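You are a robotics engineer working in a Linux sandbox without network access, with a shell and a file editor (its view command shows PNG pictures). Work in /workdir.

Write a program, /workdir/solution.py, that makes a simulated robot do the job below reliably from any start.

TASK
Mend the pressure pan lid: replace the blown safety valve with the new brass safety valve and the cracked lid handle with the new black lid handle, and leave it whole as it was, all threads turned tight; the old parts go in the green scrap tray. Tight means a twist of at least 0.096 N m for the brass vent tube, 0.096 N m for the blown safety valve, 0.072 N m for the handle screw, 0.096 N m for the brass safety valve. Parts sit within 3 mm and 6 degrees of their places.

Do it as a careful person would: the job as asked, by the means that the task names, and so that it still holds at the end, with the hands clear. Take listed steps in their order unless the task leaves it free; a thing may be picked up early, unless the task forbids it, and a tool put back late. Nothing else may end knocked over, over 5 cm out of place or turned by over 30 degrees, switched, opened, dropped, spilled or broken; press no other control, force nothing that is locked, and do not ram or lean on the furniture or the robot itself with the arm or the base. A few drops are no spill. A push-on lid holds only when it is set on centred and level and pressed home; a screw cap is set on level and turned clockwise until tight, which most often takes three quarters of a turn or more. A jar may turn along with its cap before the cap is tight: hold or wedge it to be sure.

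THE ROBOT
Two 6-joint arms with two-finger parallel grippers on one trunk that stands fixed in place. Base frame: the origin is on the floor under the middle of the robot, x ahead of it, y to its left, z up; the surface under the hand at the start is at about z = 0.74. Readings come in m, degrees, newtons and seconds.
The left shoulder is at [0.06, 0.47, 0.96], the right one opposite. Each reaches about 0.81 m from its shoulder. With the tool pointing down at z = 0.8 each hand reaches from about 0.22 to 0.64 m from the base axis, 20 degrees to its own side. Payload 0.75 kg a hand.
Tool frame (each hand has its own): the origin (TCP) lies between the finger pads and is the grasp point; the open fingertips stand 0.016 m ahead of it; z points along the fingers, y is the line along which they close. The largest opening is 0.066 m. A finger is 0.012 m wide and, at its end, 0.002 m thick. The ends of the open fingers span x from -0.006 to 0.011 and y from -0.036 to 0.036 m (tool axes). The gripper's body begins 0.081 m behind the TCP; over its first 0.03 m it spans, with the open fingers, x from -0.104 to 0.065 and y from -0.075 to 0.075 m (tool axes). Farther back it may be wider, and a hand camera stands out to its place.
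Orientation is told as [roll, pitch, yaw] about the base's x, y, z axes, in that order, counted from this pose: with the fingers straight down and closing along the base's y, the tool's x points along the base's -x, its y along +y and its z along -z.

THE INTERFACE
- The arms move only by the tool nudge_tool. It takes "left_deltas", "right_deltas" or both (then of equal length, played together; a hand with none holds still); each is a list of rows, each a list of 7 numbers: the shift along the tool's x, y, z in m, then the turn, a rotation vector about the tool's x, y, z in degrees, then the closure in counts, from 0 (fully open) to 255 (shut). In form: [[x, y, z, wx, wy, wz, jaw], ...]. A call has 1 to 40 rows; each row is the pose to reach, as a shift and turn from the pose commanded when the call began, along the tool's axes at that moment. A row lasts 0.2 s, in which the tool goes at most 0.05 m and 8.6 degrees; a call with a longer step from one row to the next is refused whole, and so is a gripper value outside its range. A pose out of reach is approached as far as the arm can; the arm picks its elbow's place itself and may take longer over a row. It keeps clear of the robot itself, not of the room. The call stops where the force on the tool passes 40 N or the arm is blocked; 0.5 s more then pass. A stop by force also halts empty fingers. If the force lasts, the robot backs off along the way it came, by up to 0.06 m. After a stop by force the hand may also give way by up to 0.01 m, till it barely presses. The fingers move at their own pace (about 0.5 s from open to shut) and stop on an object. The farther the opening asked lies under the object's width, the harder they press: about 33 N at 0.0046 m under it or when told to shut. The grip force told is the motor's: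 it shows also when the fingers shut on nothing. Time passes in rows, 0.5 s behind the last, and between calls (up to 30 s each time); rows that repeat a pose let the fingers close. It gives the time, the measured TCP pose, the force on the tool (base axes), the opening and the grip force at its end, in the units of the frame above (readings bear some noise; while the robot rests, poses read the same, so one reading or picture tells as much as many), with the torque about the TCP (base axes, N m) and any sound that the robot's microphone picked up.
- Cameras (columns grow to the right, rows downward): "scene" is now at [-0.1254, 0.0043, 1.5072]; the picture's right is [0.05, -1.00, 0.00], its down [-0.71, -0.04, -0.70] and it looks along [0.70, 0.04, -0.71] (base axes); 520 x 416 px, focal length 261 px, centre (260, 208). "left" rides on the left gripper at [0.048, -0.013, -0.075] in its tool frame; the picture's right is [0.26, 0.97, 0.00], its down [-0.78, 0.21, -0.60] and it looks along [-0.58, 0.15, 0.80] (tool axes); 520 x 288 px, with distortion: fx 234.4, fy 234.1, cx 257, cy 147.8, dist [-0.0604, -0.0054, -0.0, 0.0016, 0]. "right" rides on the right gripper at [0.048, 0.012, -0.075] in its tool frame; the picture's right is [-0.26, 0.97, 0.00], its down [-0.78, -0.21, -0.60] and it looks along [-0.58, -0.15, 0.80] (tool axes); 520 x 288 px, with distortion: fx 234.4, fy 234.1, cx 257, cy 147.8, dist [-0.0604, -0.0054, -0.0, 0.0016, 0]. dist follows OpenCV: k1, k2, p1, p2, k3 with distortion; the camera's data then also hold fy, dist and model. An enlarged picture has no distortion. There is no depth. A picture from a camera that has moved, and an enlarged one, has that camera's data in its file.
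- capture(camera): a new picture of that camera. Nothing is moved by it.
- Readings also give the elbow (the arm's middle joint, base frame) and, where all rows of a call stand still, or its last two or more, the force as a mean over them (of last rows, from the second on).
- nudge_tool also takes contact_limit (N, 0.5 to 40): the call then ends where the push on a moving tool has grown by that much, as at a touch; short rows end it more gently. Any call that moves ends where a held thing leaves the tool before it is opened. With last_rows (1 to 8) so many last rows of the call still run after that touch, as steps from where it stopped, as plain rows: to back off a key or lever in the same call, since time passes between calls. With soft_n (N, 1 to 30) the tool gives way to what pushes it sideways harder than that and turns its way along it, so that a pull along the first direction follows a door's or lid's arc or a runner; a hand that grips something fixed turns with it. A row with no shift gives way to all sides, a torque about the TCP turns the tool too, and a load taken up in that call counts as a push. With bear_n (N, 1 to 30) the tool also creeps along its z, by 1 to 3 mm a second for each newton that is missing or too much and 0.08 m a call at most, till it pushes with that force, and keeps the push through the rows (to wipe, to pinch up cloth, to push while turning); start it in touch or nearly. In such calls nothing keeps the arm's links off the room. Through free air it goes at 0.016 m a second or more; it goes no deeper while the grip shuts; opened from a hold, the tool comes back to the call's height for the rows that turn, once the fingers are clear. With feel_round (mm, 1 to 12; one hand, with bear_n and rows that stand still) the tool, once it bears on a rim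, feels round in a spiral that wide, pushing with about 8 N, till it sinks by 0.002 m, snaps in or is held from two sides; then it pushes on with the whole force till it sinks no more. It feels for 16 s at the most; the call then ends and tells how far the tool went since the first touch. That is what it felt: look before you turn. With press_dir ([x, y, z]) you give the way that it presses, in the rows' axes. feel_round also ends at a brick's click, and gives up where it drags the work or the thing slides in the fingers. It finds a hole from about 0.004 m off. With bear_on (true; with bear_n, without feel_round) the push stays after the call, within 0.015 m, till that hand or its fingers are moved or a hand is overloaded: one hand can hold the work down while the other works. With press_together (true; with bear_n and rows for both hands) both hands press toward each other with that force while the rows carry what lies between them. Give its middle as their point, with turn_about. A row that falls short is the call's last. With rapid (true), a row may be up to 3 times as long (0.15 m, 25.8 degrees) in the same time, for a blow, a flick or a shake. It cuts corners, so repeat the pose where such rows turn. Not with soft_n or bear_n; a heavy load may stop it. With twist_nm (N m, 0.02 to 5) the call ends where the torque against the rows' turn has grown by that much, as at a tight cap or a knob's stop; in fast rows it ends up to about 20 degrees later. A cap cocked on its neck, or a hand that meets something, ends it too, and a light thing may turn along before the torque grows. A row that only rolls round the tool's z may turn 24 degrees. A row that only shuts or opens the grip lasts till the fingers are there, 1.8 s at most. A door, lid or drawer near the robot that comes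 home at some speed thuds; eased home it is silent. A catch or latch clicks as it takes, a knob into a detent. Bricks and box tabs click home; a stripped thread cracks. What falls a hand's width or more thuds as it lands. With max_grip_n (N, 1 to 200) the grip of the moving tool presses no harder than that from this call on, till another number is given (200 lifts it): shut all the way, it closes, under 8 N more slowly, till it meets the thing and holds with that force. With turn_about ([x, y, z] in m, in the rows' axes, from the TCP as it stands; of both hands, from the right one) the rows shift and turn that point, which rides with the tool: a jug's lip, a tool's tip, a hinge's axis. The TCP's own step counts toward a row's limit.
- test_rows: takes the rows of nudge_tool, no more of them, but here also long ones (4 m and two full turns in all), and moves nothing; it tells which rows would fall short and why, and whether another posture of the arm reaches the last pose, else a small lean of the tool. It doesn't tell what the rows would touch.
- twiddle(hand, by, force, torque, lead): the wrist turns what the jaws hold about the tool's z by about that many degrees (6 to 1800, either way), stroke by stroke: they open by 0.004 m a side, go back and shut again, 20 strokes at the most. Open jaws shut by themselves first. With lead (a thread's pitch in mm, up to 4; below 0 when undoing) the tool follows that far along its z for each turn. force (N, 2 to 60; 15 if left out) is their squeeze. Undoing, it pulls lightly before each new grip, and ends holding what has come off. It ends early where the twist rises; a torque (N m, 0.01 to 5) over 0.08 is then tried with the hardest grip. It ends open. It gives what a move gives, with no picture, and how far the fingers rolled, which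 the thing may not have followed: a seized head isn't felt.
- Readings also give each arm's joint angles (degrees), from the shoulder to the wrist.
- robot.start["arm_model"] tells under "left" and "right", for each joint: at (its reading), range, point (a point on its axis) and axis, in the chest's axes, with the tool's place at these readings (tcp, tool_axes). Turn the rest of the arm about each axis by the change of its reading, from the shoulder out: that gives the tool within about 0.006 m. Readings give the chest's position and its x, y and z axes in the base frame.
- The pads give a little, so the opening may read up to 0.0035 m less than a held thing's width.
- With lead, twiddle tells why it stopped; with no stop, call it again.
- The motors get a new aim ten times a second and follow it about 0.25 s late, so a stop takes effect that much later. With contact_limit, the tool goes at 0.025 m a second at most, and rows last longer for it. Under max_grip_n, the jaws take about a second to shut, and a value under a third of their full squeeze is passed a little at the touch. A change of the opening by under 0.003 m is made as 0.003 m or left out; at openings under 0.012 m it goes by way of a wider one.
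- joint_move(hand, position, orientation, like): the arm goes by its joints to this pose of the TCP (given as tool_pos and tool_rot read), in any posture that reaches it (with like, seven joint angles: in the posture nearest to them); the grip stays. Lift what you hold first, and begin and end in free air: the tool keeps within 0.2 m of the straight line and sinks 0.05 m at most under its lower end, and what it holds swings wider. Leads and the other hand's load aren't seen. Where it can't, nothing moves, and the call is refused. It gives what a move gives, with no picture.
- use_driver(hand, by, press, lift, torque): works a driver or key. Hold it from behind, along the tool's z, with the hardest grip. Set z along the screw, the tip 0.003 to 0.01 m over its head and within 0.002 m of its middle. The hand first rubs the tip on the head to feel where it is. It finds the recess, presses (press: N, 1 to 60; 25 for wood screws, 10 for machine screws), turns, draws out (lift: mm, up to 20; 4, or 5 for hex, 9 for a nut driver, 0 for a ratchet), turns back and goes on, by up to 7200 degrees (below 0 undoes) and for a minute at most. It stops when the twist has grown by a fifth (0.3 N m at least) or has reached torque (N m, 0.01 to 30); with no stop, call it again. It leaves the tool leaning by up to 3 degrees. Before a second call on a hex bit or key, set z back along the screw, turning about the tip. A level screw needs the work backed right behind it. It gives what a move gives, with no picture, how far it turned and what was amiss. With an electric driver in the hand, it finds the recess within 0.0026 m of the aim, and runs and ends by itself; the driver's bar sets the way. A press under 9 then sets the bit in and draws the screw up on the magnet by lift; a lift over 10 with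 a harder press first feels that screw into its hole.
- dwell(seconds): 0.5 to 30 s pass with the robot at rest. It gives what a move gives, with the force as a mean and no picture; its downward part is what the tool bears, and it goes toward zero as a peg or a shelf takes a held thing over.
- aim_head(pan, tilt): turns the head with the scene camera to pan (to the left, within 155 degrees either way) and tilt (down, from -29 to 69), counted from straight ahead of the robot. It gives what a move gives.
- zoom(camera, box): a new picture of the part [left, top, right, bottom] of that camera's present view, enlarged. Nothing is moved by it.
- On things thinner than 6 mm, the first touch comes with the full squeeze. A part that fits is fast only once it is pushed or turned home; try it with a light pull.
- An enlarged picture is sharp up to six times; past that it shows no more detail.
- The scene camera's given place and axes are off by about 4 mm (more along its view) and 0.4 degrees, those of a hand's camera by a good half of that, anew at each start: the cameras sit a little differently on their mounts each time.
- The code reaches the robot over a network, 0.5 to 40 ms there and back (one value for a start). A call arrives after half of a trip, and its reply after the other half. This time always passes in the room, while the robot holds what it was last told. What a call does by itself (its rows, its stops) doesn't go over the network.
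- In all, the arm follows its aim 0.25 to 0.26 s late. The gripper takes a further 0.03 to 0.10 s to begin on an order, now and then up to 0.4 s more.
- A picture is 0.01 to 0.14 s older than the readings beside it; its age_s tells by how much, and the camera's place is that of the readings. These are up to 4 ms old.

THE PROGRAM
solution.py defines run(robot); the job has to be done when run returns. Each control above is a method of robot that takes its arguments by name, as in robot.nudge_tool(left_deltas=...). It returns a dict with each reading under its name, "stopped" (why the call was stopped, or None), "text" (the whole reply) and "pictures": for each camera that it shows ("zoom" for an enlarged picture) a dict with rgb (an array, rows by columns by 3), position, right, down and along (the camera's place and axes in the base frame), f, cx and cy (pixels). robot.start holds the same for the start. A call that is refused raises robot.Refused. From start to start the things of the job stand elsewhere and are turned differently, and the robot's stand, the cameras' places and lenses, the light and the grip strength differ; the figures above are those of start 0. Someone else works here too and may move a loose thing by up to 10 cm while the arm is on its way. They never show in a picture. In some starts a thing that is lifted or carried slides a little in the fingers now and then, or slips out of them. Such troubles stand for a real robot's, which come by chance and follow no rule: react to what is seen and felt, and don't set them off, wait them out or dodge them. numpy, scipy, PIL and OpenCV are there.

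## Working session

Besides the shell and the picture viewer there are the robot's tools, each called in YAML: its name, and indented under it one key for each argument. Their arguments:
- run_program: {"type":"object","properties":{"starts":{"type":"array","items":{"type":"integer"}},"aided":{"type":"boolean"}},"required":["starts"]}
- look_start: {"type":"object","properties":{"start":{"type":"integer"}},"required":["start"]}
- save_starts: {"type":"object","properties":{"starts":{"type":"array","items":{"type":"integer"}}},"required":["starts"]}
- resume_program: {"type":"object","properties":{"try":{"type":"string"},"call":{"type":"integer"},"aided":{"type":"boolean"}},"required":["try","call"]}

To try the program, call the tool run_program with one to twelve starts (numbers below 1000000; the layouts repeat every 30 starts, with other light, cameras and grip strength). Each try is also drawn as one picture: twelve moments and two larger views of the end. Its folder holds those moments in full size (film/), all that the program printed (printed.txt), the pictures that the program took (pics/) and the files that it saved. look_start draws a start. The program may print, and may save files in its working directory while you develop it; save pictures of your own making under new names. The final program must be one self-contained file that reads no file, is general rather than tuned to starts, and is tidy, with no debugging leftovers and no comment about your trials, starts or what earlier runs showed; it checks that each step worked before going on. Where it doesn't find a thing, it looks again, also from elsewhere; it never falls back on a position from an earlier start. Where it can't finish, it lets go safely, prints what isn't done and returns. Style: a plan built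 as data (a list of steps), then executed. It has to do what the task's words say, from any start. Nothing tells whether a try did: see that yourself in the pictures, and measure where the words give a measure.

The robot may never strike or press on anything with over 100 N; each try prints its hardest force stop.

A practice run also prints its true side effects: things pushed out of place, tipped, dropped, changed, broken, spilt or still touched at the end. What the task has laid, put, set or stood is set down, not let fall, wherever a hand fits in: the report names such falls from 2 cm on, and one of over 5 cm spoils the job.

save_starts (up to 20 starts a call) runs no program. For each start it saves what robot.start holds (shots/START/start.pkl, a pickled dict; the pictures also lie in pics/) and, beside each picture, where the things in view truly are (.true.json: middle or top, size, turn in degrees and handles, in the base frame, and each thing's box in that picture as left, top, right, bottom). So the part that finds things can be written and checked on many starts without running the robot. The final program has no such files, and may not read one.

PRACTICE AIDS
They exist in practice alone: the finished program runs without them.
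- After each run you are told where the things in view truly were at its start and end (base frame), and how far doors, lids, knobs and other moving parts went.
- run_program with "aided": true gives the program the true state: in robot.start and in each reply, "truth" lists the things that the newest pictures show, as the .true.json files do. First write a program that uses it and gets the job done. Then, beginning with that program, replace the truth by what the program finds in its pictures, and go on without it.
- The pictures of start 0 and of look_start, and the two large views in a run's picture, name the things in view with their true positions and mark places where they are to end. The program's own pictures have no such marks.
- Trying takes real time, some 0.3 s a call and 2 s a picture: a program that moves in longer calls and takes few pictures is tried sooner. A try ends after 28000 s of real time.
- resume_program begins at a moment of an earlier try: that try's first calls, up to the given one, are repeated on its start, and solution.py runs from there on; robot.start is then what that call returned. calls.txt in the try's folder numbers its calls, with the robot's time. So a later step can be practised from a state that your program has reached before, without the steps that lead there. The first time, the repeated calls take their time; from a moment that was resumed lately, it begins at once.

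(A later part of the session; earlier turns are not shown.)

```bash
cd /workdir && cat src/10_geom.py src/20_vision.py
```

```text
from collections import Counter, namedtuple
from copy import copy
from itertools import product

import cv2
import numpy as np
from scipy.spatial import ConvexHull
from scipy.spatial.transform import Rotation

MM = 0.001
TABLE = 0.74
UP = np.array([0.0, 0.0, 1.0])
DOWNWARD = np.diag([-1.0, 1.0, -1.0])


# ---------------------------------------------------------------- poses (4 x 4 matrices)

def turn(degrees):
    """Rotation matrix of a rotation vector in degrees."""
    return cv2.Rodrigues(np.radians(np.asarray(degrees, float)))[0]


def turn_of(rot):
    """Rotation vector in degrees of a rotation matrix."""
    axis = np.array([rot[2, 1] - rot[1, 2], rot[0, 2] - rot[2, 0], rot[1, 0] - rot[0, 1]]) / 2
    sine, cosine = np.sqrt(axis @ axis), (np.trace(rot) - 1) / 2
    if sine < 1e-6 and cosine < 0:
        return Rotation.from_matrix(rot).as_rotvec(degrees=True)
    return axis * np.degrees(np.arctan2(sine, cosine) / sine if sine > 0 else 1.0)


def pose(pos=(0, 0, 0), rot=None):
    out = np.eye(4)
    out[:3, 3] = pos
    if rot is not None:
        out[:3, :3] = rot
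    return out


def shift(x=0.0, y=0.0, z=0.0):
    return pose((x, y, z))


def spin(degrees):
    return pose(rot=turn((0, 0, degrees)))


def flat(x, y, z, yaw):
    return pose((x, y, z), turn((0, 0, yaw)))


def inv(a):
    return pose(-a[:3, :3].T @ a[:3, 3], a[:3, :3].T)


def carry(a, points):
    return np.asarray(points, float) @ a[:3, :3].T + a[:3, 3]


def yaw_of(a):
    return float(np.degrees(np.arctan2(a[1, 0], a[0, 0])))


def wrap(degrees, period=360.0):
    return (degrees + period / 2) % period - period / 2


def unit(v):
    v = np.asarray(v, float)
    return v / np.maximum(np.linalg.norm(v, axis=-1, keepdims=True), 1e-12)


def angle_between(a, b):
    return float(np.degrees(np.arccos(np.clip(unit(a) @ unit(b), -1, 1))))


def align(a, b):
    """The least rotation that takes direction a to direction b."""
    axis = np.cross(unit(a), unit(b))
    if np.linalg.norm(axis) < 1e-9:
        axis = np.cross(unit(a), (0.6, 0.8, 0.01))
    return turn(unit(axis) * angle_between(a, b))


def twist(step, about):
    """The motion of a shift (m) and a turn (degrees) about a point."""
    rot = turn(step[3:])
    return pose(about - rot @ about + step[:3], rot)


def twist_of(motion, about):
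    return np.r_[carry(motion, about) - about, turn_of(motion[:3, :3])]


# ---------------------------------------------------------------- shapes (given in mm)

class Solid:
    """A convex body. Its outline counts as an edge, and so does every fold sharper than `fold`.
    One without weight isn't looked for; one that doesn't block is hollow."""

    def __init__(self, points, fold=28.0, weight=1.0, blocks=True):
        self.points = np.asarray(points, float) * MM
        self.weight, self.blocks = weight, blocks
        hull = ConvexHull(self.points)
        face, corner = np.nonzero(hull.neighbors > np.arange(len(hull.neighbors))[:, None])
        other = hull.neighbors[face, corner]
        normals = hull.equations[:, :3]
        bend = np.degrees(np.arccos(np.clip((normals[face] * normals[other]).sum(1), -1, 1)))
        real = bend > 0.05
        face, corner, other = face[real], corner[real], other[real]
        self.starts = self.points[hull.simplices[face, (corner + 1) % 3]]
        self.ends = self.points[hull.simplices[face, (corner + 2) % 3]]
        self.sides = hull.equations[face], hull.equations[other]
        self.sharp = bend[real] > fold
        self.planes = hull.equations[np.unique(hull.equations.round(6), axis=0, return_index=True)[1]]
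        self.middle = (self.points.min(0) + self.points.max(0)) / 2
        self.radius = np.linalg.norm(self.points - self.middle, axis=1).max()

    def moved(self, by):
        other, back = copy(self), inv(by)
        for name in ("points", "starts", "ends", "middle"):
            setattr(other, name, carry(by, getattr(self, name)))
        other.sides, other.planes = [side @ back for side in self.sides], self.planes @ back
        return other

    def edges(self, eye):
        first, second = (side[:, :3] @ eye + side[:, 3] > 0 for side in self.sides)
        seen = (first != second) | (first & self.sharp)
        return self.starts[seen], self.ends[seen]

    def hides(self, eye, points, margin):
        rays = points - eye
        way = unit(rays)
        near = np.linalg.norm(np.cross(way, self.middle - eye), axis=1) < self.radius + abs(margin)
        out = np.zeros(len(points), bool)
        if near.any():
            slope = rays[near] @ self.planes[:, :3].T
            slope[np.abs(slope) < 1e-12] = 1e-12
            at = -(self.planes[:, :3] @ eye + self.planes[:, 3] - margin) / slope
            enter = np.where(slope < 0, at, 0.0).max(1)
            out[near] = enter < np.where(slope > 0, at, 1.0).min(1)
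        return out

    def depth(self, points):
        """How far each point lies outside (at least), or inside where negative."""
        return (points @ self.planes[:, :3].T + self.planes[:, 3]).max(1)


class Ring:
    """A circle drawn on a surface that faces up, such as the rim of a hole."""

    blocks = False

    def __init__(self, x, y, z, radius, weight=1.0):
        self.points = np.array(circle(radius, z, x, y, 64)) * MM
        self.normal, self.weight = UP, weight

    def moved(self, by):
        other = copy(self)
        other.points, other.normal = carry(by, self.points), by[:3, :3] @ self.normal
        return other

    def edges(self, eye):
        keep = slice(None) if (eye - self.points[0]) @ self.normal > 0 else slice(0)
        return self.points[keep], np.roll(self.points, 1, 0)[keep]


def circle(radius, z, x=0.0, y=0.0, n=48):
    return [(x + radius * np.cos(a), y + radius * np.sin(a), z) for a in np.arange(n) * 2 * np.pi / n]


def lathe(profile, x=0.0, y=0.0, n=48, **options):
    return Solid([p for radius, z in profile for p in circle(radius, z, x, y, n)], **options)


def box(x0, x1, half_y, z0, z1, y=0.0, **options):
    return Solid([(x, y + side, z) for x in (x0, x1) for side in (-half_y, half_y) for z in (z0, z1)], **options)


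def rounded(corners, radius, **options):
    """The hull of balls round the given points: only its outline shows."""
    ball = [(radius * np.cos(e) * np.cos(a), radius * np.cos(e) * np.sin(a), radius * np.sin(e))
            for e in np.radians(np.arange(-90, 91, 30)) for a in np.radians(np.arange(0, 360, 30))]
    return Solid((np.array(corners, float)[:, None] + ball).reshape(-1, 3), fold=180.0, **options)


def moved(model, by):
    return [part.moved(by) for part in model]


def samples(model, step):
    """Points along the edges of a model, about a step apart."""
    points = np.vstack([np.linspace(a, b, int(np.linalg.norm(b - a) / step * 2) + 2)
                        for part in model if part.blocks for a, b in zip(part.starts, part.ends)])
    return points[np.unique((points / step).round(), axis=0, return_index=True)[1]]


def clearance(solids, points, most):
    """How far the points stay from the solids and the table, up to `most`."""
    least, low, high = min(most, points[:, 2].min() - TABLE), points.min(0) - most, points.max(0) + most
    for solid in solids:
        if (solid.middle + solid.radius > low).all() and (solid.middle - solid.radius < high).all():
            least = min(least, solid.depth(points).min())
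    return least


# ---------------------------------------------------------------- pictures and edge fitting

GOOD, FAIR = 0.55, 0.35


class View:
    """One picture with the pose of its camera in the frame that the models are placed in."""

    def __init__(self, picture, camera=None):
        self.rgb = np.asarray(picture["rgb"])
        self.height, self.width = self.rgb.shape[:2]
        axes = np.array([picture["right"], picture["down"], picture["along"]], float).T
        u, _, v = np.linalg.svd(axes)
        self.camera = pose(picture["position"], u @ v) if camera is None else camera
        self.focal = np.array([picture["f"], picture.get("fy") or picture["f"]], float)
        self.centre = np.array([picture["cx"], picture["cy"]], float)
        dist = picture.get("dist")
        self.dist = np.zeros(5) if dist is None else np.asarray(dist, float)
        self.smooth = cv2.GaussianBlur(self.rgb.astype(np.float32), (0, 0), 0.8)

    @property
    def eye(self):
        return self.camera[:3, 3]

    def bend(self, xy):
        k1, k2, p1, p2, k3 = self.dist
        x, y = xy[..., 0], xy[..., 1]
        r2 = np.minimum(x * x + y * y, 3.0)
        gain = 1 + r2 * (k1 + r2 * (k2 + r2 * k3))
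        return np.stack([x * gain + 2 * p1 * x * y + p2 * (r2 + 2 * x * x),
                         y * gain + p1 * (r2 + 2 * y * y) + 2 * p2 * x * y], -1)

    def project(self, points):
        local = (np.asarray(points, float) - self.eye) @ self.camera[:3, :3]
        return self.bend(local[..., :2] / np.maximum(local[..., 2:], 1e-4)) * self.focal + self.centre

    def rays(self, pixels):
        seen = (np.asarray(pixels, float) - self.centre) / self.focal
        xy = seen.copy()
        for _ in range(8):
            xy += seen - self.bend(xy)
        return np.concatenate([xy, np.ones_like(xy[..., :1])], -1) @ self.camera[:3, :3].T

    def at_height(self, pixels, z):
        rays = self.rays(pixels)
        return self.eye + rays * (z - self.eye[2]) / np.minimum(rays[..., 2:], -1e-6)

    def scale(self, point):
        """Pixels per metre at a point."""
        return self.focal[0] / max((point - self.eye) @ self.camera[:3, 2], 0.01)

    def inside(self, pixels, margin=0.0):
        return ((pixels > margin) & (pixels < np.array([self.width, self.height]) - margin)).all(-1)

    def from_above(self, middle, half, grain):
        """The same picture as a camera here that looks straight down shows it, round a point."""
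        focal, size = (self.eye[2] - middle[2]) / grain, int(2 * half / grain)
        centre = size / 2 + (middle - self.eye)[[1, 0]] / grain
        data = dict(position=self.eye, right=(0, -1, 0), down=(-1, 0, 0), along=-UP, f=focal, cx=centre[0], cy=centre[1])
        grid = np.stack(np.meshgrid(np.arange(size), np.arange(size)), -1) + 0.5
        points = View(dict(data, rgb=self.rgb)).at_height(grid, middle[2])
        return View(dict(data, rgb=self.read(self.rgb, self.project(points))))

    def read(self, image, pixels):
        where = (np.asarray(pixels) - 0.5).astype(np.float32)
        return cv2.remap(image, where[..., 0], where[..., 1], cv2.INTER_LINEAR, borderMode=cv2.BORDER_REPLICATE)


class Outline:
    """Points on those edges of a placed model that a view shows, in the model's frame."""

    def __init__(self, view, model, place, others=(), spacing=4.0, most=700):
        eye = carry(inv(place), view.eye)
        starts, ends, weights = [], [], []
        for part in model:
            if part.weight > 0:
                a, b = part.edges(eye)
                starts.append(a), ends.append(b), weights.append(np.full(len(a), part.weight))
        starts, ends, weights = (np.concatenate(x) for x in (starts, ends, weights))
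        a, b = view.project(carry(place, starts)), view.project(carry(place, ends))
        size = np.array([view.width, view.height])
        outside = (np.maximum(a, b) < 0).any(1) | (np.minimum(a, b) > size).any(1)
        lengths = np.where(outside, 0.0, np.minimum(np.linalg.norm(b - a, axis=1), 2000.0))
        total = np.cumsum(lengths)
        marks = np.arange(0.5, total[-1] if len(total) else 0.0, max(spacing, lengths.sum() / (2 * most)))
        edge = np.searchsorted(total, marks)
        along = (1 - (total[edge] - marks) / lengths[edge])[:, None]
        points = starts[edge] + along * (ends - starts)[edge]
        keep = view.inside(view.project(carry(place, points)), 3)
        keep &= ~hidden(view.eye, carry(place, points), [(model, place)], -0.12 * MM)
        for other, where, margin in others:
            keep &= ~hidden(view.eye, carry(place, points), [(other, where)], margin)
        self.view = view
        self.points, self.weights = points[keep], weights[edge][keep]
        self.tangents = unit((ends - starts)[edge][keep])

    def in_picture(self, place):
        pixels = self.view.project(carry(place, self.points))
        along = unit(self.view.project(carry(place, self.points + 1e-4 * self.tangents)) - pixels)
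        return pixels, along, along[:, ::-1] * (1, -1)

    def match(self, place, spread):
        """For each point the likeliest edge near it: where it is, its normal and how clear it is."""
        reach = int(np.clip(2.5 * spread, 3, 40)) + 2
        pixels, along, across = self.in_picture(place)
        line = pixels[:, None] + across[:, None] * np.arange(-reach - 1, reach + 2)[:, None]
        colour = sum(self.view.read(self.view.smooth, line + step * along[:, None]) for step in (-1.5, 0, 1.5)) / 3
        strength, steep = (np.sqrt(((x[:, 2:] - x[:, :-2]) ** 2).mean(2)) for x in (tone_of(colour), colour))
        strength *= self.view.inside(line[:, 1:-1], 1)
        mid, before, after = strength[:, 3:-3], strength[:, 2:-4], strength[:, 4:-2]
        clear = np.clip(mid - 0.025, 0, None) / (mid + 0.06) * (mid >= before) * (mid > after)
        best = (clear * np.exp(-0.5 * (np.arange(3 - reach, reach - 2) / spread) ** 2)).argmax(1)
        rows, top = np.arange(len(pixels)), best + 3
        for _ in range(2):
            top = top - 1 + np.stack([steep[rows, top + k] for k in (-1, 0, 1)]).argmax(0)
        before, mid, after = (steep[rows, top + k] for k in (-1, 0, 1))
        offsets = top - reach + np.clip(0.5 * (after - before) / np.maximum(2 * mid - before - after, 1e-6), -0.5, 0.5)
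        return pixels + across * offsets[:, None], across, clear[rows, best]


def tone_of(colour):
    return np.log(colour + 22)


def hidden(eye, points, bodies, margin):
    out = np.zeros(len(points), bool)
    for model, place in bodies:
        back = inv(place)
        local_eye, local = carry(back, eye), carry(back, points)
        for part in model:
            if part.blocks and len(points):
                out |= part.hides(local_eye, local, margin)
    return out


class Fit:
    """A model's fitted place. `score` is the share of its edges that the pictures confirm, and `doubt`
    the covariance of the place, along and round its own axes at the point `about`."""

    def __init__(self, place, score=0.0, count=0, about=None, doubt=None):
        self.place, self.score, self.count, self.about, self.doubt = place, score, count, about, doubt


def doubts(shift_by, turn_by, axes=np.eye(3)):
    """The covariance of a place that is unsure along (m) and round (degrees) three axes."""
    both = np.kron(np.eye(2), axes)
    return both @ np.diag(np.r_[np.broadcast_to(shift_by, 3), np.broadcast_to(turn_by, 3)] ** 2 + 1e-12) @ both.T


def fit(views, model, place, doubt, about=(0, 0, 0), others=(), start=2.0 * MM, expected=None):
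    """Slide a model onto its edges. `doubt` is how far it may stray from `expected`, along and round its
    own axes at the point `about`; `start` is how far off its edges may be at first."""
    about, slack = np.asarray(about, float), np.linalg.cholesky(doubt)
    expected = place if expected is None else expected
    probes = np.diag([1e-5] * 3 + [1e-2] * 3)
    outlines = []
    for step, share in enumerate((1, 1, 0.7, 0.5, 0.35, 0.25, 0.15, 0.1, 0.05, 0, 0)):
        if step % 4 == 0:
            outlines = [o for o in (Outline(v, model or v.model, place, others) for v in views) if len(o.points) > 3]
        if not outlines:
            return Fit(place, about=about, doubt=doubt)
        slopes, misses, weights, spreads, worths = [], [], [], [], []
        for outline in outlines:
            scale = outline.view.scale(carry(place, about))
            spread = max(share * start * scale, 1.0, 0.2 * MM * scale)
            goal, across, clear = outline.match(place, spread)
            pixels = outline.view.project(carry(place, outline.points))
            nudged = [outline.view.project(carry(place @ twist(p, about), outline.points)) for p in probes]
            slopes.append(np.stack([((n - pixels) * across).sum(1) for n in nudged], 1) / probes.diagonal())
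            misses.append(((goal - pixels) * across).sum(1))
            weights.append(clear * outline.weights)
            spreads.append(np.full(len(clear), spread))
            worths.append(np.full(len(clear), min(0.15, 50 / len(clear))))
        slope, miss, weight, spread, worth = (np.concatenate(x) for x in (slopes, misses, weights, spreads, worths))
        strayed = np.linalg.solve(slack, twist_of(inv(expected) @ place, about))
        move, scaled = np.zeros(6), slope @ slack
        for _ in range(4):
            trust = worth * weight / (spread ** 2 * 0.5 + (miss - slope @ move) ** 2)
            left = np.linalg.inv(scaled.T @ (scaled * trust[:, None]) + np.eye(6))
            move = slack @ left @ (scaled.T @ (trust * miss) - strayed)
        place = place @ twist(move, about)
    full = np.concatenate([o.weights for o in outlines])
    score = (np.minimum(weight * 2, full) * (np.abs(miss - slope @ move) < 1.2 * spread)).sum() / full.sum()
    return Fit(place, float(score), len(miss), about, slack @ left @ slack.T)


def responses(view, shrink):
    """For eight directions, how clearly an edge runs across each at every pixel of the shrunk picture."""
    small = cv2.resize(tone_of(view.smooth), None, fx=1 / shrink, fy=1 / shrink, interpolation=cv2.INTER_AREA)
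    gx, gy = (cv2.Sobel(small, cv2.CV_32F, dx, 1 - dx) / 4 for dx in (1, 0))
    xx, xy, yy = (gx * gx).mean(2), (gx * gy).mean(2), (gy * gy).mean(2)
    strength = np.sqrt(xx + yy)
    clear = np.clip(strength - 0.02, 0, None) / (strength + 0.07)
    maps = []
    for a in np.arange(8) * np.pi / 8:
        share = (xx * np.cos(a) ** 2 + xy * np.sin(2 * a) + yy * np.sin(a) ** 2) / (xx + yy + 1e-9)
        maps.append((clear * (share ** 3 - 0.3)).astype(np.float32))
    return maps


def seek(view, model, places, reach, about=(0, 0, 0), others=(), grain=0.8 * MM, keep=3, level=False):
    """Slide the outline of each trial place across the picture by up to `reach`; gives the best places."""
    scale = view.scale(carry(places[0], about))
    shrink = max(1, int(round(grain * scale)))
    span = int(np.ceil(reach * scale / shrink))
    maps = [np.pad(m, span + 1) for m in responses(view, shrink)]
    found = []
    for place in places:
        outline = Outline(view, model, place, others, spacing=max(3.0, 1.5 * shrink), most=250)
        if len(outline.points) < 8:
            continue
        pixels, _, across = outline.in_picture(place)
        bins = np.round(np.arctan2(across[:, 1], across[:, 0]) * 8 / np.pi).astype(int) % 8
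        total = np.zeros((2 * span + 1,) * 2, np.float32)
        for (u, v), k, weight in zip((pixels / shrink).astype(int) + 1, bins, outline.weights):
            total += weight * maps[k][v:v + 2 * span + 1, u:u + 2 * span + 1]
        total /= outline.weights.sum()
        for _ in range(keep):
            v, u = np.unravel_index(total.argmax(), total.shape)
            point = carry(place, about)
            pixel = view.project(point) + (np.array([u, v]) - span) * shrink
            there = (view.at_height(pixel, point[2]) if level
                     else view.eye + view.rays(pixel) * view.focal[0] / view.scale(point))
            found.append((float(total[v, u]), pose(there - point) @ place))
            total[max(v - 2, 0):v + 3, max(u - 2, 0):u + 3] = -1
    return sorted(found, key=lambda f: -f[0])[:keep]


def find(views, model, place, doubt, about, others):
    """Seek a model as far round a place as the doubt allows, then fit it."""
    spread = np.sqrt(np.diag(doubt))
    reach = float(np.clip(3 * spread[:3].max(), 3 * MM, 35 * MM))
    shown = views[0].height / views[0].scale(carry(place, about))
    size = min(max(np.abs(part.points - about).max() for part in model), shown / 2)
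    grain = max(reach / 14, np.radians(spread[3:].max()) * size / 12, 0.3 * MM)
    pitch = np.degrees(2.5 * grain / size)
    turns = [np.zeros(3)] + [np.eye(3)[axis] * sign * k * pitch for axis in range(3) for sign in (-1, 1)
                             for k in range(1, 1 + int(2.5 * spread[3 + axis] / pitch))]
    trials = [place @ twist(np.r_[0, 0, 0, t], about) for t in turns]
    starts = [place] + [p for _, p in seek(views[0], model, trials, reach, about, others, grain, keep=2)]
    fits = [fit(views, model, start, doubt, about, others, min(4 * grain, 0.15 * size), place) for start in starts]
    return max(fits, key=lambda f: f.score)


def find_any(views, model, place, guesses, about, others):
    """`find` with ever wider doubts, till the fit is good. Gives the best fit and which doubt led to it."""
    fits = []
    for doubt in guesses:
        fits.append(find(views, model, place, doubt, about, others))
        if fits[-1].score > GOOD:
            break
    which = int(np.argmax([seen.score - 0.04 * k for k, seen in enumerate(fits)]))
    return fits[which], which
```

```bash
cd /workdir && cat src/30_models.py src/40_arm.py
```

```text
# ---------------------------------------------------------------- the things, in mm
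# Every part of the lid is drawn where it sits on the whole lid: origin on the table under the lid's
# middle, x along the handle. Screws and valves have their origin under the middle of the head.

def sections(*cuts):
    return [(x, side * y, z) for x, y, heights in cuts for side in (-1, 1) for z in heights]


def pair(corners, opening, **options):
    return [Solid([(x, side * (opening / MM / 2 + y), z) for x, y, z in corners], **options) for side in (-1, 1)]


def basin(half_x, half_y, corner, wall, top):
    """A tray: its outline, its floor and its four walls."""
    outline = [p for x in (-1, 1) for y in (-1, 1) for z in (0, top)
               for p in circle(corner, z, x * (half_x - corner), y * (half_y - corner), 24)]
    return ([Solid(outline, blocks=False), box(-half_x + 3, half_x - 3, half_y - 3, 0, 4, weight=0)]
            + [box(side * half_x, side * (half_x - wall), half_y - corner / 2, 0, top, weight=0) for side in (-1, 1)]
            + [box(corner / 2 - half_x, half_x - corner / 2, wall / 2, 0, top, side * (half_y - wall / 2), weight=0)
               for side in (-1, 1)])


FINGER_END = [(-1.7, -0.07, 16), (8.34, -0.07, 16), (-1.7, 1.5, 16), (8.34, 1.5, 16)]
FINGER_TIP = FINGER_END + [(-12.2, 2.8, -14), (13, 2.8, -14), (-4, 19, -14), (14.2, 14.8, -14)]
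FINGER = FINGER_END + [(-30.4, 7.8, -66), (21.1, 7.8, -66), (-8, 49.3, -66), (24.4, 37.8, -66)]
KNUCKLE = [(x, y, z) for y in (9, 27) for x, z in ((15, -24.5), (21.5, -39), (27.7, -51), (12, -70), (0, -70))]
FINGER_POINTS = np.vstack([samples(pair(FINGER_TIP, 0)[1:], 3.5 * MM), samples(pair(FINGER, 0)[1:] + pair(KNUCKLE, 0)[1:], 12 * MM)])
BODY_POINTS = MM * np.array([(x, y, -74) for x in np.linspace(-110, 70, 10) for y in np.linspace(-80, 80, 7)]
                            + [(x, y, -115) for x in (-110, 70) for y in np.linspace(-80, 80, 7)]
                            + [(x, y, -57) for x in (45, 70) for y in (-35, 0, 35)])
TIP = np.array([0.0, 0.0, 16 * MM])


def fingers(opening):
    return pair(FINGER_TIP, opening, fold=180)


def hand(opening):
    return pair(FINGER, opening, weight=0) + pair(KNUCKLE, opening, weight=0)


def hand_points(opening):
    finger = FINGER_POINTS + (0, opening / 2, 0)
    return np.vstack([finger, finger * (1, -1, 1), BODY_POINTS])


SCREW = [lathe([(4.5, 0), (4.5, 2.8), (3.64, 4)]), Ring(0, 0, 4, 2.75), lathe([(2, -18), (2.5, -17.3), (2.5, 0)], fold=60)]
VALVE = [lathe([(10.35, 0), (10.35, 10.9)], n=6), lathe([(4.45, 10.9), (4.45, 12)]), lathe([(3.9, -7), (3.9, 0)])]
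GUARD = [box(77, 121, 13, 50, 52), box(121, 123, 16.8, 50, 72)] + [Ring(x, 0, 52, 3.33) for x in (86, 110)]
HANDLE = [box(74, 124, 15, 36, 50),
          rounded(sections((36, 9.24, (53.2, 54.4)), (71.1, 11.94, (53.2, 54.4))), 3),
          rounded(sections((127.5, 10.7, (36.1, 46)), (160.6, 8.07, (36.1, 46))), 4),
          rounded(sections((160.6, 8.07, (36.1, 46)), (242, 11.4, (36.1, 46)), (247.4, 9.25, (36.1, 46)),
                           (250.9, 5.7, (36.1, 46))), 4),
          rounded(sections((235.9, 7.55, (3, 36)), (245.2, 7.55, (3, 36))), 3)]
HANDLE += [Ring(x, 0, 50, 3.16) for x in (86, 110)]
LID = [lathe([(98.3, 0), (98.3, 17.9)], n=96), lathe([(88.05, 20.3), (75.1, 26.6)], n=96),
       lathe([(11, 26.7), (9.5, 36.4)]), lathe([(10.5, 28.7), (9.53, 36.4)], 46), Ring(46, 0, 36.4, 4.4),
       box(75.4, 121.8, 13.55, 21, 36), lathe([(14.67, 46.7), (14.67, 67.85), (7.8, 71.4)]), lathe([(7.8, 71.4), (7.8, 80.7)])]
LID += [part for x in (86, 110) for part in (lathe([(4.82, 36), (4.82, 39.8), (4, 41.45)], x), Ring(x, 0, 41.45, 2.6))]
RACK_TOP, RACK_HOLES = 19.0, ((-30.3, 3.1), (-70.4, 3.1), (-115.5, 4.45))
TRAY = basin(160, 110, 17, 5, 12.5) + [box(-134, -12.3, 13, 4, RACK_TOP), box(-66.3, -50.6, 19.5, 4, 40, 65.5)]
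TRAY += [Ring(x, 0, RACK_TOP, radius, weight=2) for x, radius in RACK_HOLES]
SCRAP = basin(150, 80, 14, 4, 30)
DRIVER = moved([lathe([(10, -101), (15.5, -95), (16, -55), (14, -30), (10.5, -17)], n=24, fold=180),
                lathe([(10.5, -17), (11, -5), (7, 0)], n=24, fold=180), lathe([(2.5, 0), (2.5, 102)], n=12, fold=180)],
               pose((0, 0, 13 * MM), turn((0, 93.4, 0))))


# ---------------------------------------------------------------- the arms

JOINTS = [0, 1, 3, 4, 5, 6]
LEAD_UP = np.array([0.10, 0.52, 0.32, 0.10, 0.12, 0.10])
LEAD_DOWN = np.array([0.10, 0.98, 0.30, 0.10, 0.12, 0.10])
LEAD_AT_REST = (LEAD_UP - LEAD_DOWN) / 2
SOFTNESS = np.array([0.1, 0.22, 0.18, 0.0, 0.0, 0.0])
OFFSET_DOUBT = np.array([1.0, 1.0, 1.0, 2.0, 2.0, 2.0])
STICK = np.array([0.08, 0.12, 0.12, 0.10, 0.10, 0.10])
JOINT_CHOICES = [[j for j in range(6) if k >> j & 1] for k in range(1, 64)]
SHUT = 255.0
WRIST = np.array([0.0, 0.0, -0.2])


def jaw_for(opening):
    return float(np.interp(opening / MM, [0.0, 11.8, 14.0, 26.9, 45.1, 66.1], [SHUT, 210, 200, 150, 80, 0]))


class Trouble(Exception):
    """A step did not work."""


class Link:
    """Calls the robot and keeps its newest readings."""

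    def __init__(self, robot):
        self.robot, self.now, self.arms = robot, robot.start, []

    def call(self, control, **arguments):
        reply = getattr(self.robot, control)(**arguments)
        if "left_tool_pos" in reply:
            self.now = reply
            for arm in self.arms:
                arm.read()
        return reply

    def picture(self, camera):
        return self.call("capture", camera=camera)["pictures"][camera]

    def enlarged(self, camera, lens, point, span):
        """A picture that is about `span` high at a point. `lens` is the camera's whole view."""
        times = min(lens.height / (span * lens.scale(point)), 6.0)
        if times < 1.1:
            return self.picture(camera)
        half = np.array([lens.width, lens.height]) / times / 2
        middle = np.clip(lens.project(point), half, (lens.width, lens.height) - half)
        corners = [float(x) for x in (*(middle - half), *(middle + half))]
        return self.call("zoom", camera=camera, box=corners)["pictures"]["zoom"]


class Chain:
    """The kinematics of one arm, angles in degrees."""

    def __init__(self, model, chest):
        self.zero = np.array(model["at"])[JOINTS]
        self.limits = np.array(model["range"])[JOINTS]
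        self.points = carry(chest, np.array(model["point"])[JOINTS])
        self.axes = unit(np.array(model["axis"])[JOINTS]) @ chest[:3, :3].T
        u, _, v = np.linalg.svd(np.array(model["tool_axes"]).T)
        self.end = chest @ pose(model["tcp"], u @ v)

    def walk(self, joints):
        """The tool's pose, and a point on each joint's axis with its direction."""
        motion, points, axes = np.eye(4), [], []
        for point, axis, angle in zip(self.points, self.axes, joints - self.zero):
            points.append(carry(motion, point)), axes.append(motion[:3, :3] @ axis)
            rot = turn(axis * angle)
            motion = motion @ pose(point - rot @ point, rot)
        return motion @ self.end, np.array(points), np.array(axes)

    def forward(self, joints):
        return self.walk(joints)[0]

    def slopes(self, joints, point):
        """How a point that rides with the tool shifts (m) and turns (degrees) for a degree of each joint."""
        _, points, axes = self.walk(joints)
        return np.vstack([np.radians(np.cross(axes, point - points)).T, axes.T])

    def solve(self, goal, joints):
        """The joint angles nearest to the given ones that reach a pose, or None."""
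        joints, weights = np.array(joints, float), np.array([300.0] * 3 + [1.0] * 3)
        for _ in range(25):
            here = self.forward(joints)
            miss = twist_of(goal @ inv(here), here[:3, 3]) * weights
            if np.abs(miss).max() < 2e-3:
                return joints
            slopes = self.slopes(joints, here[:3, 3]) * weights[:, None]
            step = np.linalg.solve(slopes.T @ slopes + 1e-4 * np.eye(6), slopes.T @ miss)
            joints += step * min(1.0, 20 / max(np.abs(step).max(), 1e-9))
        return None


def between(a, b, share):
    return pose(a[:3, 3] + share * (b[:3, 3] - a[:3, 3]),
                turn(share * turn_of(b[:3, :3] @ a[:3, :3].T)) @ a[:3, :3])


def gap(a, b):
    """How far two poses lie apart, in m and in degrees."""
    return np.linalg.norm(a[:3, 3] - b[:3, 3]), np.linalg.norm(turn_of(a[:3, :3].T @ b[:3, :3]))


class Arm:
    """One arm with its hand and camera.

    The joints truly stand a few degrees off their readings; `offsets` is learnt from every look at a
    thing that lies level. They also stick, so `aim`, their command, is kept ahead of them."""

    def __init__(self, link, side):
        self.link, self.side = link, side
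        start = link.robot.start
        chest = pose(start["chest position"], np.array(start["chest axes"], float).T)
        self.chain = Chain(start["arm_model"][side], chest)
        self.offsets, self.doubt = np.zeros(6), np.diag(OFFSET_DOUBT ** 2)
        self.learnt_at = None
        self.jaw, self.touching, self.calibrated = 0.0, False, False
        self.read()
        self.lens = View(start["pictures"][side])
        self.mount = inv(self.told) @ self.lens.camera
        self.aim = self.joints + self.felt_lead()
        link.arms.append(self)

    def reading(self, name):
        return np.array(self.link.now[f"{self.side}_{name}"], float)

    def read(self):
        rot = Rotation.from_euler("xyz", self.reading("tool_rot"), degrees=True).as_matrix() @ DOWNWARD
        self.told = pose(self.reading("tool_pos"), rot)
        angles = self.reading("joint angles")[JOINTS]
        solved = self.chain.solve(self.told, angles)
        self.joints = angles if solved is None else solved
        self.opening = float(self.reading("opening"))
        self.force = self.reading("mean force" if f"{self.side}_mean force" in self.link.now else "wrist_force")
        self.torque = float(-self.reading("torque") @ rot[:, 2])

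    def felt_lead(self):
        """How far the commands lead the joints, by the force reading. Friction shows in it only by half."""
        wrist = self.chain.walk(self.joints)[1][4]
        torques = -np.degrees(self.force @ self.chain.slopes(self.joints, wrist)[:3])
        return SOFTNESS * torques * (1 if self.touching else 2)

    @property
    def place(self):
        return self.chain.forward(self.joints + self.offsets)

    def distance(self, points):
        """How far points lie from the shoulder, seen from above."""
        return np.linalg.norm((points - self.chain.points[0])[..., :2], axis=-1)

    def joints_for(self, goal, near):
        joints = self.chain.solve(goal, near + self.offsets)
        return None if joints is None else joints - self.offsets

    def posture(self, goal):
        """The joint angles that reach a pose with the elbow up and the wrist bent down, or None."""
        chain, joints = self.chain, self.chain.zero.copy()
        if self.distance(carry(goal, WRIST)) > 0.59:
            return None
        bearings = [np.degrees(np.arctan2(*(a[:3, 3] - chain.points[0])[1::-1])) for a in (chain.end, goal)]
        joints[0] += (bearings[1] - bearings[0]) * np.sign(chain.axes[0][2])
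        here, _, axes = chain.walk(joints)
        rest = goal[:3, :3] @ (align(here[:3, 2], goal[:3, 2]) @ here[:3, :3]).T
        joints[5] += turn_of(rest) @ goal[:3, 2] * np.sign(axes[5] @ here[:3, 2])
        joints = self.joints_for(goal, joints)
        if joints is None:
            return None
        joints[5] = wrap(joints[5])
        inside = (joints > chain.limits[:, 0] + 4) & (joints < chain.limits[:, 1] - 4)
        return joints if inside.all() and joints[2] > 25 and joints[4] > 8 and abs(joints[3]) < 110 else None

    def strain(self, goal):
        """How awkward a pose is for the arm: 0 where it is easy, infinite out of reach."""
        joints = self.posture(goal)
        if joints is None:
            return np.inf
        over = np.array([72 - joints[2], joints[2] - 140, 35 - joints[4], joints[4] - 110,
                         abs(joints[3]) - 55, abs(joints[5]) - 145])
        return float(((np.maximum(over, 0) / 12) ** 2).sum() + (joints[5] / 250) ** 2)

    # ------------------------------------------------------------ moving

    def set_jaw(self, opening):
        if opening is not None:
            self.jaw = jaw_for(opening)

    def play(self, aims, jaws=None, **options):
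        """One call through the given joint commands. Gives why it was stopped, or None."""
        back = inv(self.chain.forward(self.aim))
        steps = [back @ self.chain.forward(aim) for aim in aims]
        jaws = [self.jaw] * len(aims) if jaws is None else jaws
        rows = [[float(x) for x in (*step[:3, 3], *turn_of(step[:3, :3]), jaw)] for step, jaw in zip(steps, jaws)]
        stopped = self.link.call("nudge_tool", **{f"{self.side}_deltas": rows}, **options)["stopped"]
        lead = self.felt_lead()
        if not stopped:
            asked = aims[-1] - self.joints
            lead = asked if self.touching else np.where(SOFTNESS > 0, (asked + lead) / 2, np.clip(asked, -LEAD_UP, LEAD_UP))
        self.aim = self.joints + lead
        return stopped

    def run(self, aims, jaws=None):
        stopped = self.play(aims, jaws)
        if stopped:
            raise Trouble(f"the {self.side} arm stopped: {stopped}")

    def route(self, goals, pace, turn_pace):
        """Joint commands along straight lines through the goals, each joint led by what it sticks."""
        aims, here, joints, lead = [], self.place, self.joints, self.aim - self.joints
        for goal in goals:
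            length, angle = gap(here, goal)
            rows = int(max(1, np.ceil(length / pace), np.ceil(angle / turn_pace)))
            for row in range(1, rows + 1):
                reached = self.joints_for(between(here, goal, row / rows), joints)
                if reached is None:
                    raise Trouble(f"a place is out of the {self.side} arm's reach")
                way = reached - joints
                lead = lead + np.minimum(np.abs(way) * rows / 0.1, 1) * (np.where(way > 0, LEAD_UP, -LEAD_DOWN) - lead)
                aims.append(reached + lead)
                joints = reached
            here = goal
        return aims

    def move(self, *goals, opening=None, pace=0.025, turn_pace=6.0):
        self.set_jaw(opening)
        self.touching = False
        aims = self.route(goals, pace, turn_pace)
        for part in np.array_split(np.array(aims), int(np.ceil(len(aims) / 24))):
            self.run(list(part))

    def push(self, newtons):
        """What the joint commands must lead by to press straight down."""
        return -newtons * SOFTNESS * np.degrees(self.chain.slopes(self.joints, self.told[:3, 3])[2])

    def bear(self, newtons=0.0):
        """Take the strain off the joints, so that they don't creep on, and leave a push straight down."""
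        self.touching = newtons > 0
        self.play([self.joints + LEAD_AT_REST + self.push(newtons)] * 3)

    def step(self, chosen, by, rows=1):
        """Turn only the chosen joints."""
        aim, way = self.joints + LEAD_AT_REST, np.zeros(6)
        aim[chosen] = self.joints[chosen] + np.where(by > 0, LEAD_UP[chosen], -LEAD_DOWN[chosen])
        way[chosen] = by
        rows = max(rows, int(np.ceil(np.abs(by).sum() / 3)))
        self.run([aim + way * min(row / rows, 1) for row in range(rows + 2)])

    def slopes(self, point):
        return self.chain.slopes(self.joints + self.offsets, carry(self.place, point))

    def miss(self, goal, point):
        """The shift and turn, in the base frame, that would take a point of the tool to its goal."""
        return twist_of(goal @ inv(self.place), carry(self.place, point))

    def settle(self, goal, point=TIP, within=1.2 * MM):
        """Small steps, each by the joints that suit it best, till the tool is near its goal."""
        self.touching = False
        weights = np.array([1 / within] * 3 + [1.5] * 3)
        for _ in range(4):
            want, slopes = self.miss(goal, point) * weights, self.slopes(point) * weights[:, None]
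            if np.abs(want).max() < 1:
                break
            options = []
            for chosen in JOINT_CHOICES:
                part = slopes[:, chosen]
                step = np.linalg.lstsq(part, want, rcond=None)[0]
                options.append((((part @ step - want) ** 2).sum() + ((part * STICK[chosen]) ** 2).sum(), chosen, step))
            _, chosen, step = min(options, key=lambda option: option[0])
            self.step(chosen, 0.9 * step)

    def line_up(self, goal, point=TIP, sinking=False, within=0.25 * MM):
        """Turn the wrist, which hardly sticks, till a point of the tool is right over its goal, or till
        `sink` would take it there."""
        self.touching = False
        weights = np.array([1 / within, 1 / within, 2.5])
        for _ in range(5):
            miss, slopes = self.miss(goal, point), self.slopes(point)
            way = slopes[:, 1] / slopes[2, 1] if sinking else np.eye(6)[2]
            miss = (miss - way * miss[2])[[0, 1, 5]] * weights
            slopes = (slopes - np.outer(way, slopes[2]))[[0, 1, 5], 3:] * weights[:, None]
            if np.abs(miss).max() < 1:
                break
            by = np.linalg.solve(slopes.T @ slopes + 0.3 * np.eye(3), slopes.T @ miss)
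            useful = np.abs(by) * np.linalg.norm(slopes, axis=0) > 0.4
            if useful.any():
                self.step(np.arange(3, 6)[useful], by[useful])

    def height(self, point=TIP):
        return carry(self.place, point)[2]

    def plumb(self, level, point=TIP):
        """Take a point straight up or down to a height, by the shoulder and the wrist alone."""
        way = level - self.height(point)
        self.touching = False
        by = np.linalg.lstsq(self.slopes(point)[:3, [1, 3, 4]], way * UP, rcond=0.05)[0]
        self.step([1, 3, 4], by, rows=1 + int(abs(way) / (3 * MM)))

    def sink(self, level, point=TIP, spare=2.5 * MM):
        """Lower a point to a height by the shoulder alone, pressing lightly on what stops it. Gives how
        far above that height it stays."""
        for extra in (0.0, spare):
            way = level - self.height(point)
            if way < -0.3 * MM:
                self.touching = True
                self.step([1], np.array([(way - extra) / self.slopes(point)[2, 1]]), rows=1 + int(-way / (2.5 * MM)))
        return self.height(point) - level

    def grip(self, opening):
        """Move only the fingers. Gives the opening reached."""
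        self.set_jaw(opening)
        self.play([self.aim] * 2)
        return self.opening

    def rolled(self, degrees):
        """The present command with the hand rolled clockwise, as seen from above."""
        _, _, axes = self.chain.walk(self.joints)
        return self.aim + np.r_[np.zeros(5), degrees * np.sign(axes[5] @ self.told[:3, 2])]

    def roll_rows(self, start, end, jaw, pace=23.5, push=0.0):
        steps = max(1, int(np.ceil(abs(end - start) / pace)))
        return [(self.rolled(start + (end - start) * (k + 1) / steps) + push, jaw) for k in range(steps)]

    def strokes(self, starts, end):
        """For each start: roll there with open fingers, grip, roll to `end` degrees and let go."""
        rows, angle = [], 0.0
        for start in starts:
            rows += self.roll_rows(angle, start, self.jaw) + self.roll_rows(start, start, SHUT)
            rows += self.roll_rows(start, end, SHUT) + self.roll_rows(end, end, SHUT) + self.roll_rows(end, end, self.jaw)
            angle = end
        rows += self.roll_rows(angle, 0.0, self.jaw)
        for part in np.array_split(np.arange(len(rows)), int(np.ceil(len(rows) / 40))):
            self.run(*zip(*[rows[k] for k in part]))

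    def roll(self, degrees, pace=23.5, **options):
        """Roll clockwise and stay. Gives why the roll was stopped, or None."""
        aims = [aim for aim, _ in self.roll_rows(0.0, degrees, self.jaw, pace)]
        return self.play(aims + aims[-1:], **options)

    # ------------------------------------------------------------ seeing

    def views(self, point, *spans):
        """Pictures that are about so high at a point."""
        self.lens.camera = self.place @ self.mount
        return [View(self.link.enlarged(self.side, self.lens, point, span), self.lens.camera) for span in spans]

    def in_view(self):
        """The hand, as something that hides other things."""
        return hand(self.opening), self.place, 1.0 * MM

    def sight(self, views, model, place, about, strays, others):
        """Fit a thing that lies level, and improve the joint offsets by it. Each of `strays` is a guess at
        how far (m, degrees) it may lie from `place`; the later ones serve where the first fits poorly."""
        doubt = np.zeros((10, 10))
        doubt[:6, :6] = self.doubt
        if self.learnt_at is not None:
            travel = np.abs(self.joints - self.learnt_at)
            doubt[:6, :6] += np.diag(0.02 ** 2 + (0.004 * travel) ** 2 + (0.002 * travel[:5].sum()) ** 2)
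        slopes = np.zeros((6, 10))
        slopes[:, :6] = -self.chain.slopes(self.joints + self.offsets, carry(place, about))
        slopes[:3, 6:9], slopes[5, 9] = np.eye(3), 1.0
        slopes = np.kron(np.eye(2), place[:3, :3].T) @ slopes
        priors = [doubt + np.diag([0.0] * 6 + [far, far, 0.4 * MM, turned]) ** 2 for far, turned in strays]
        spreads = [slopes @ prior @ slopes.T + doubts(0.2 * MM, 0.1) for prior in priors]
        seen, which = find_any(views, model, place, spreads, about, others)
        if seen.score < FAIR:
            return seen
        gain = priors[which] @ slopes.T @ np.linalg.inv(spreads[which])
        change = gain @ twist_of(inv(place) @ seen.place, about)
        self.doubt = (priors[which] - gain @ (spreads[which] - seen.doubt) @ gain.T)[:6, :6]
        before = self.place
        self.offsets, self.learnt_at = self.offsets + change[:6], self.joints
        for view in views:
            view.camera = self.place @ self.mount
        found = self.place @ inv(before) @ seen.place
        level = spin(yaw_of(found))
        seen.place = pose(carry(found, about) - carry(level, about)) @ level
        return seen

    def calibrate(self):
        """Find how the camera sits on its mount, from how it sees the fingers."""
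        about, groups = np.array([0.003, 0, 0.016]), []
        for opening in (0.014, 0.05):
            self.grip(opening)
            tips = [about] if opening < 0.02 else [about + (0, side * self.opening / 2, 0) for side in (-1, 1)]
            views = [self.views(carry(self.place, tip - (0, 0, 0.006)), 0.034)[0] for tip in tips]
            for view in views:
                view.camera, view.model = self.mount, fingers(self.opening)
            groups += views
        tries = [fit(groups, None, place, doubts(3 * MM, 0.25), self.mount[:3, 3], expected=np.eye(4), start=3 * MM)
                 for _, place in seek(groups[0], groups[0].model, [np.eye(4)], 7 * MM, about, grain=0.3 * MM)]
        best = max(tries, key=lambda f: f.score)
        if best.score < FAIR:
            raise Trouble(f"the {self.side} camera does not show the fingers clearly")
        self.mount, self.calibrated = inv(best.place) @ self.mount, True
```

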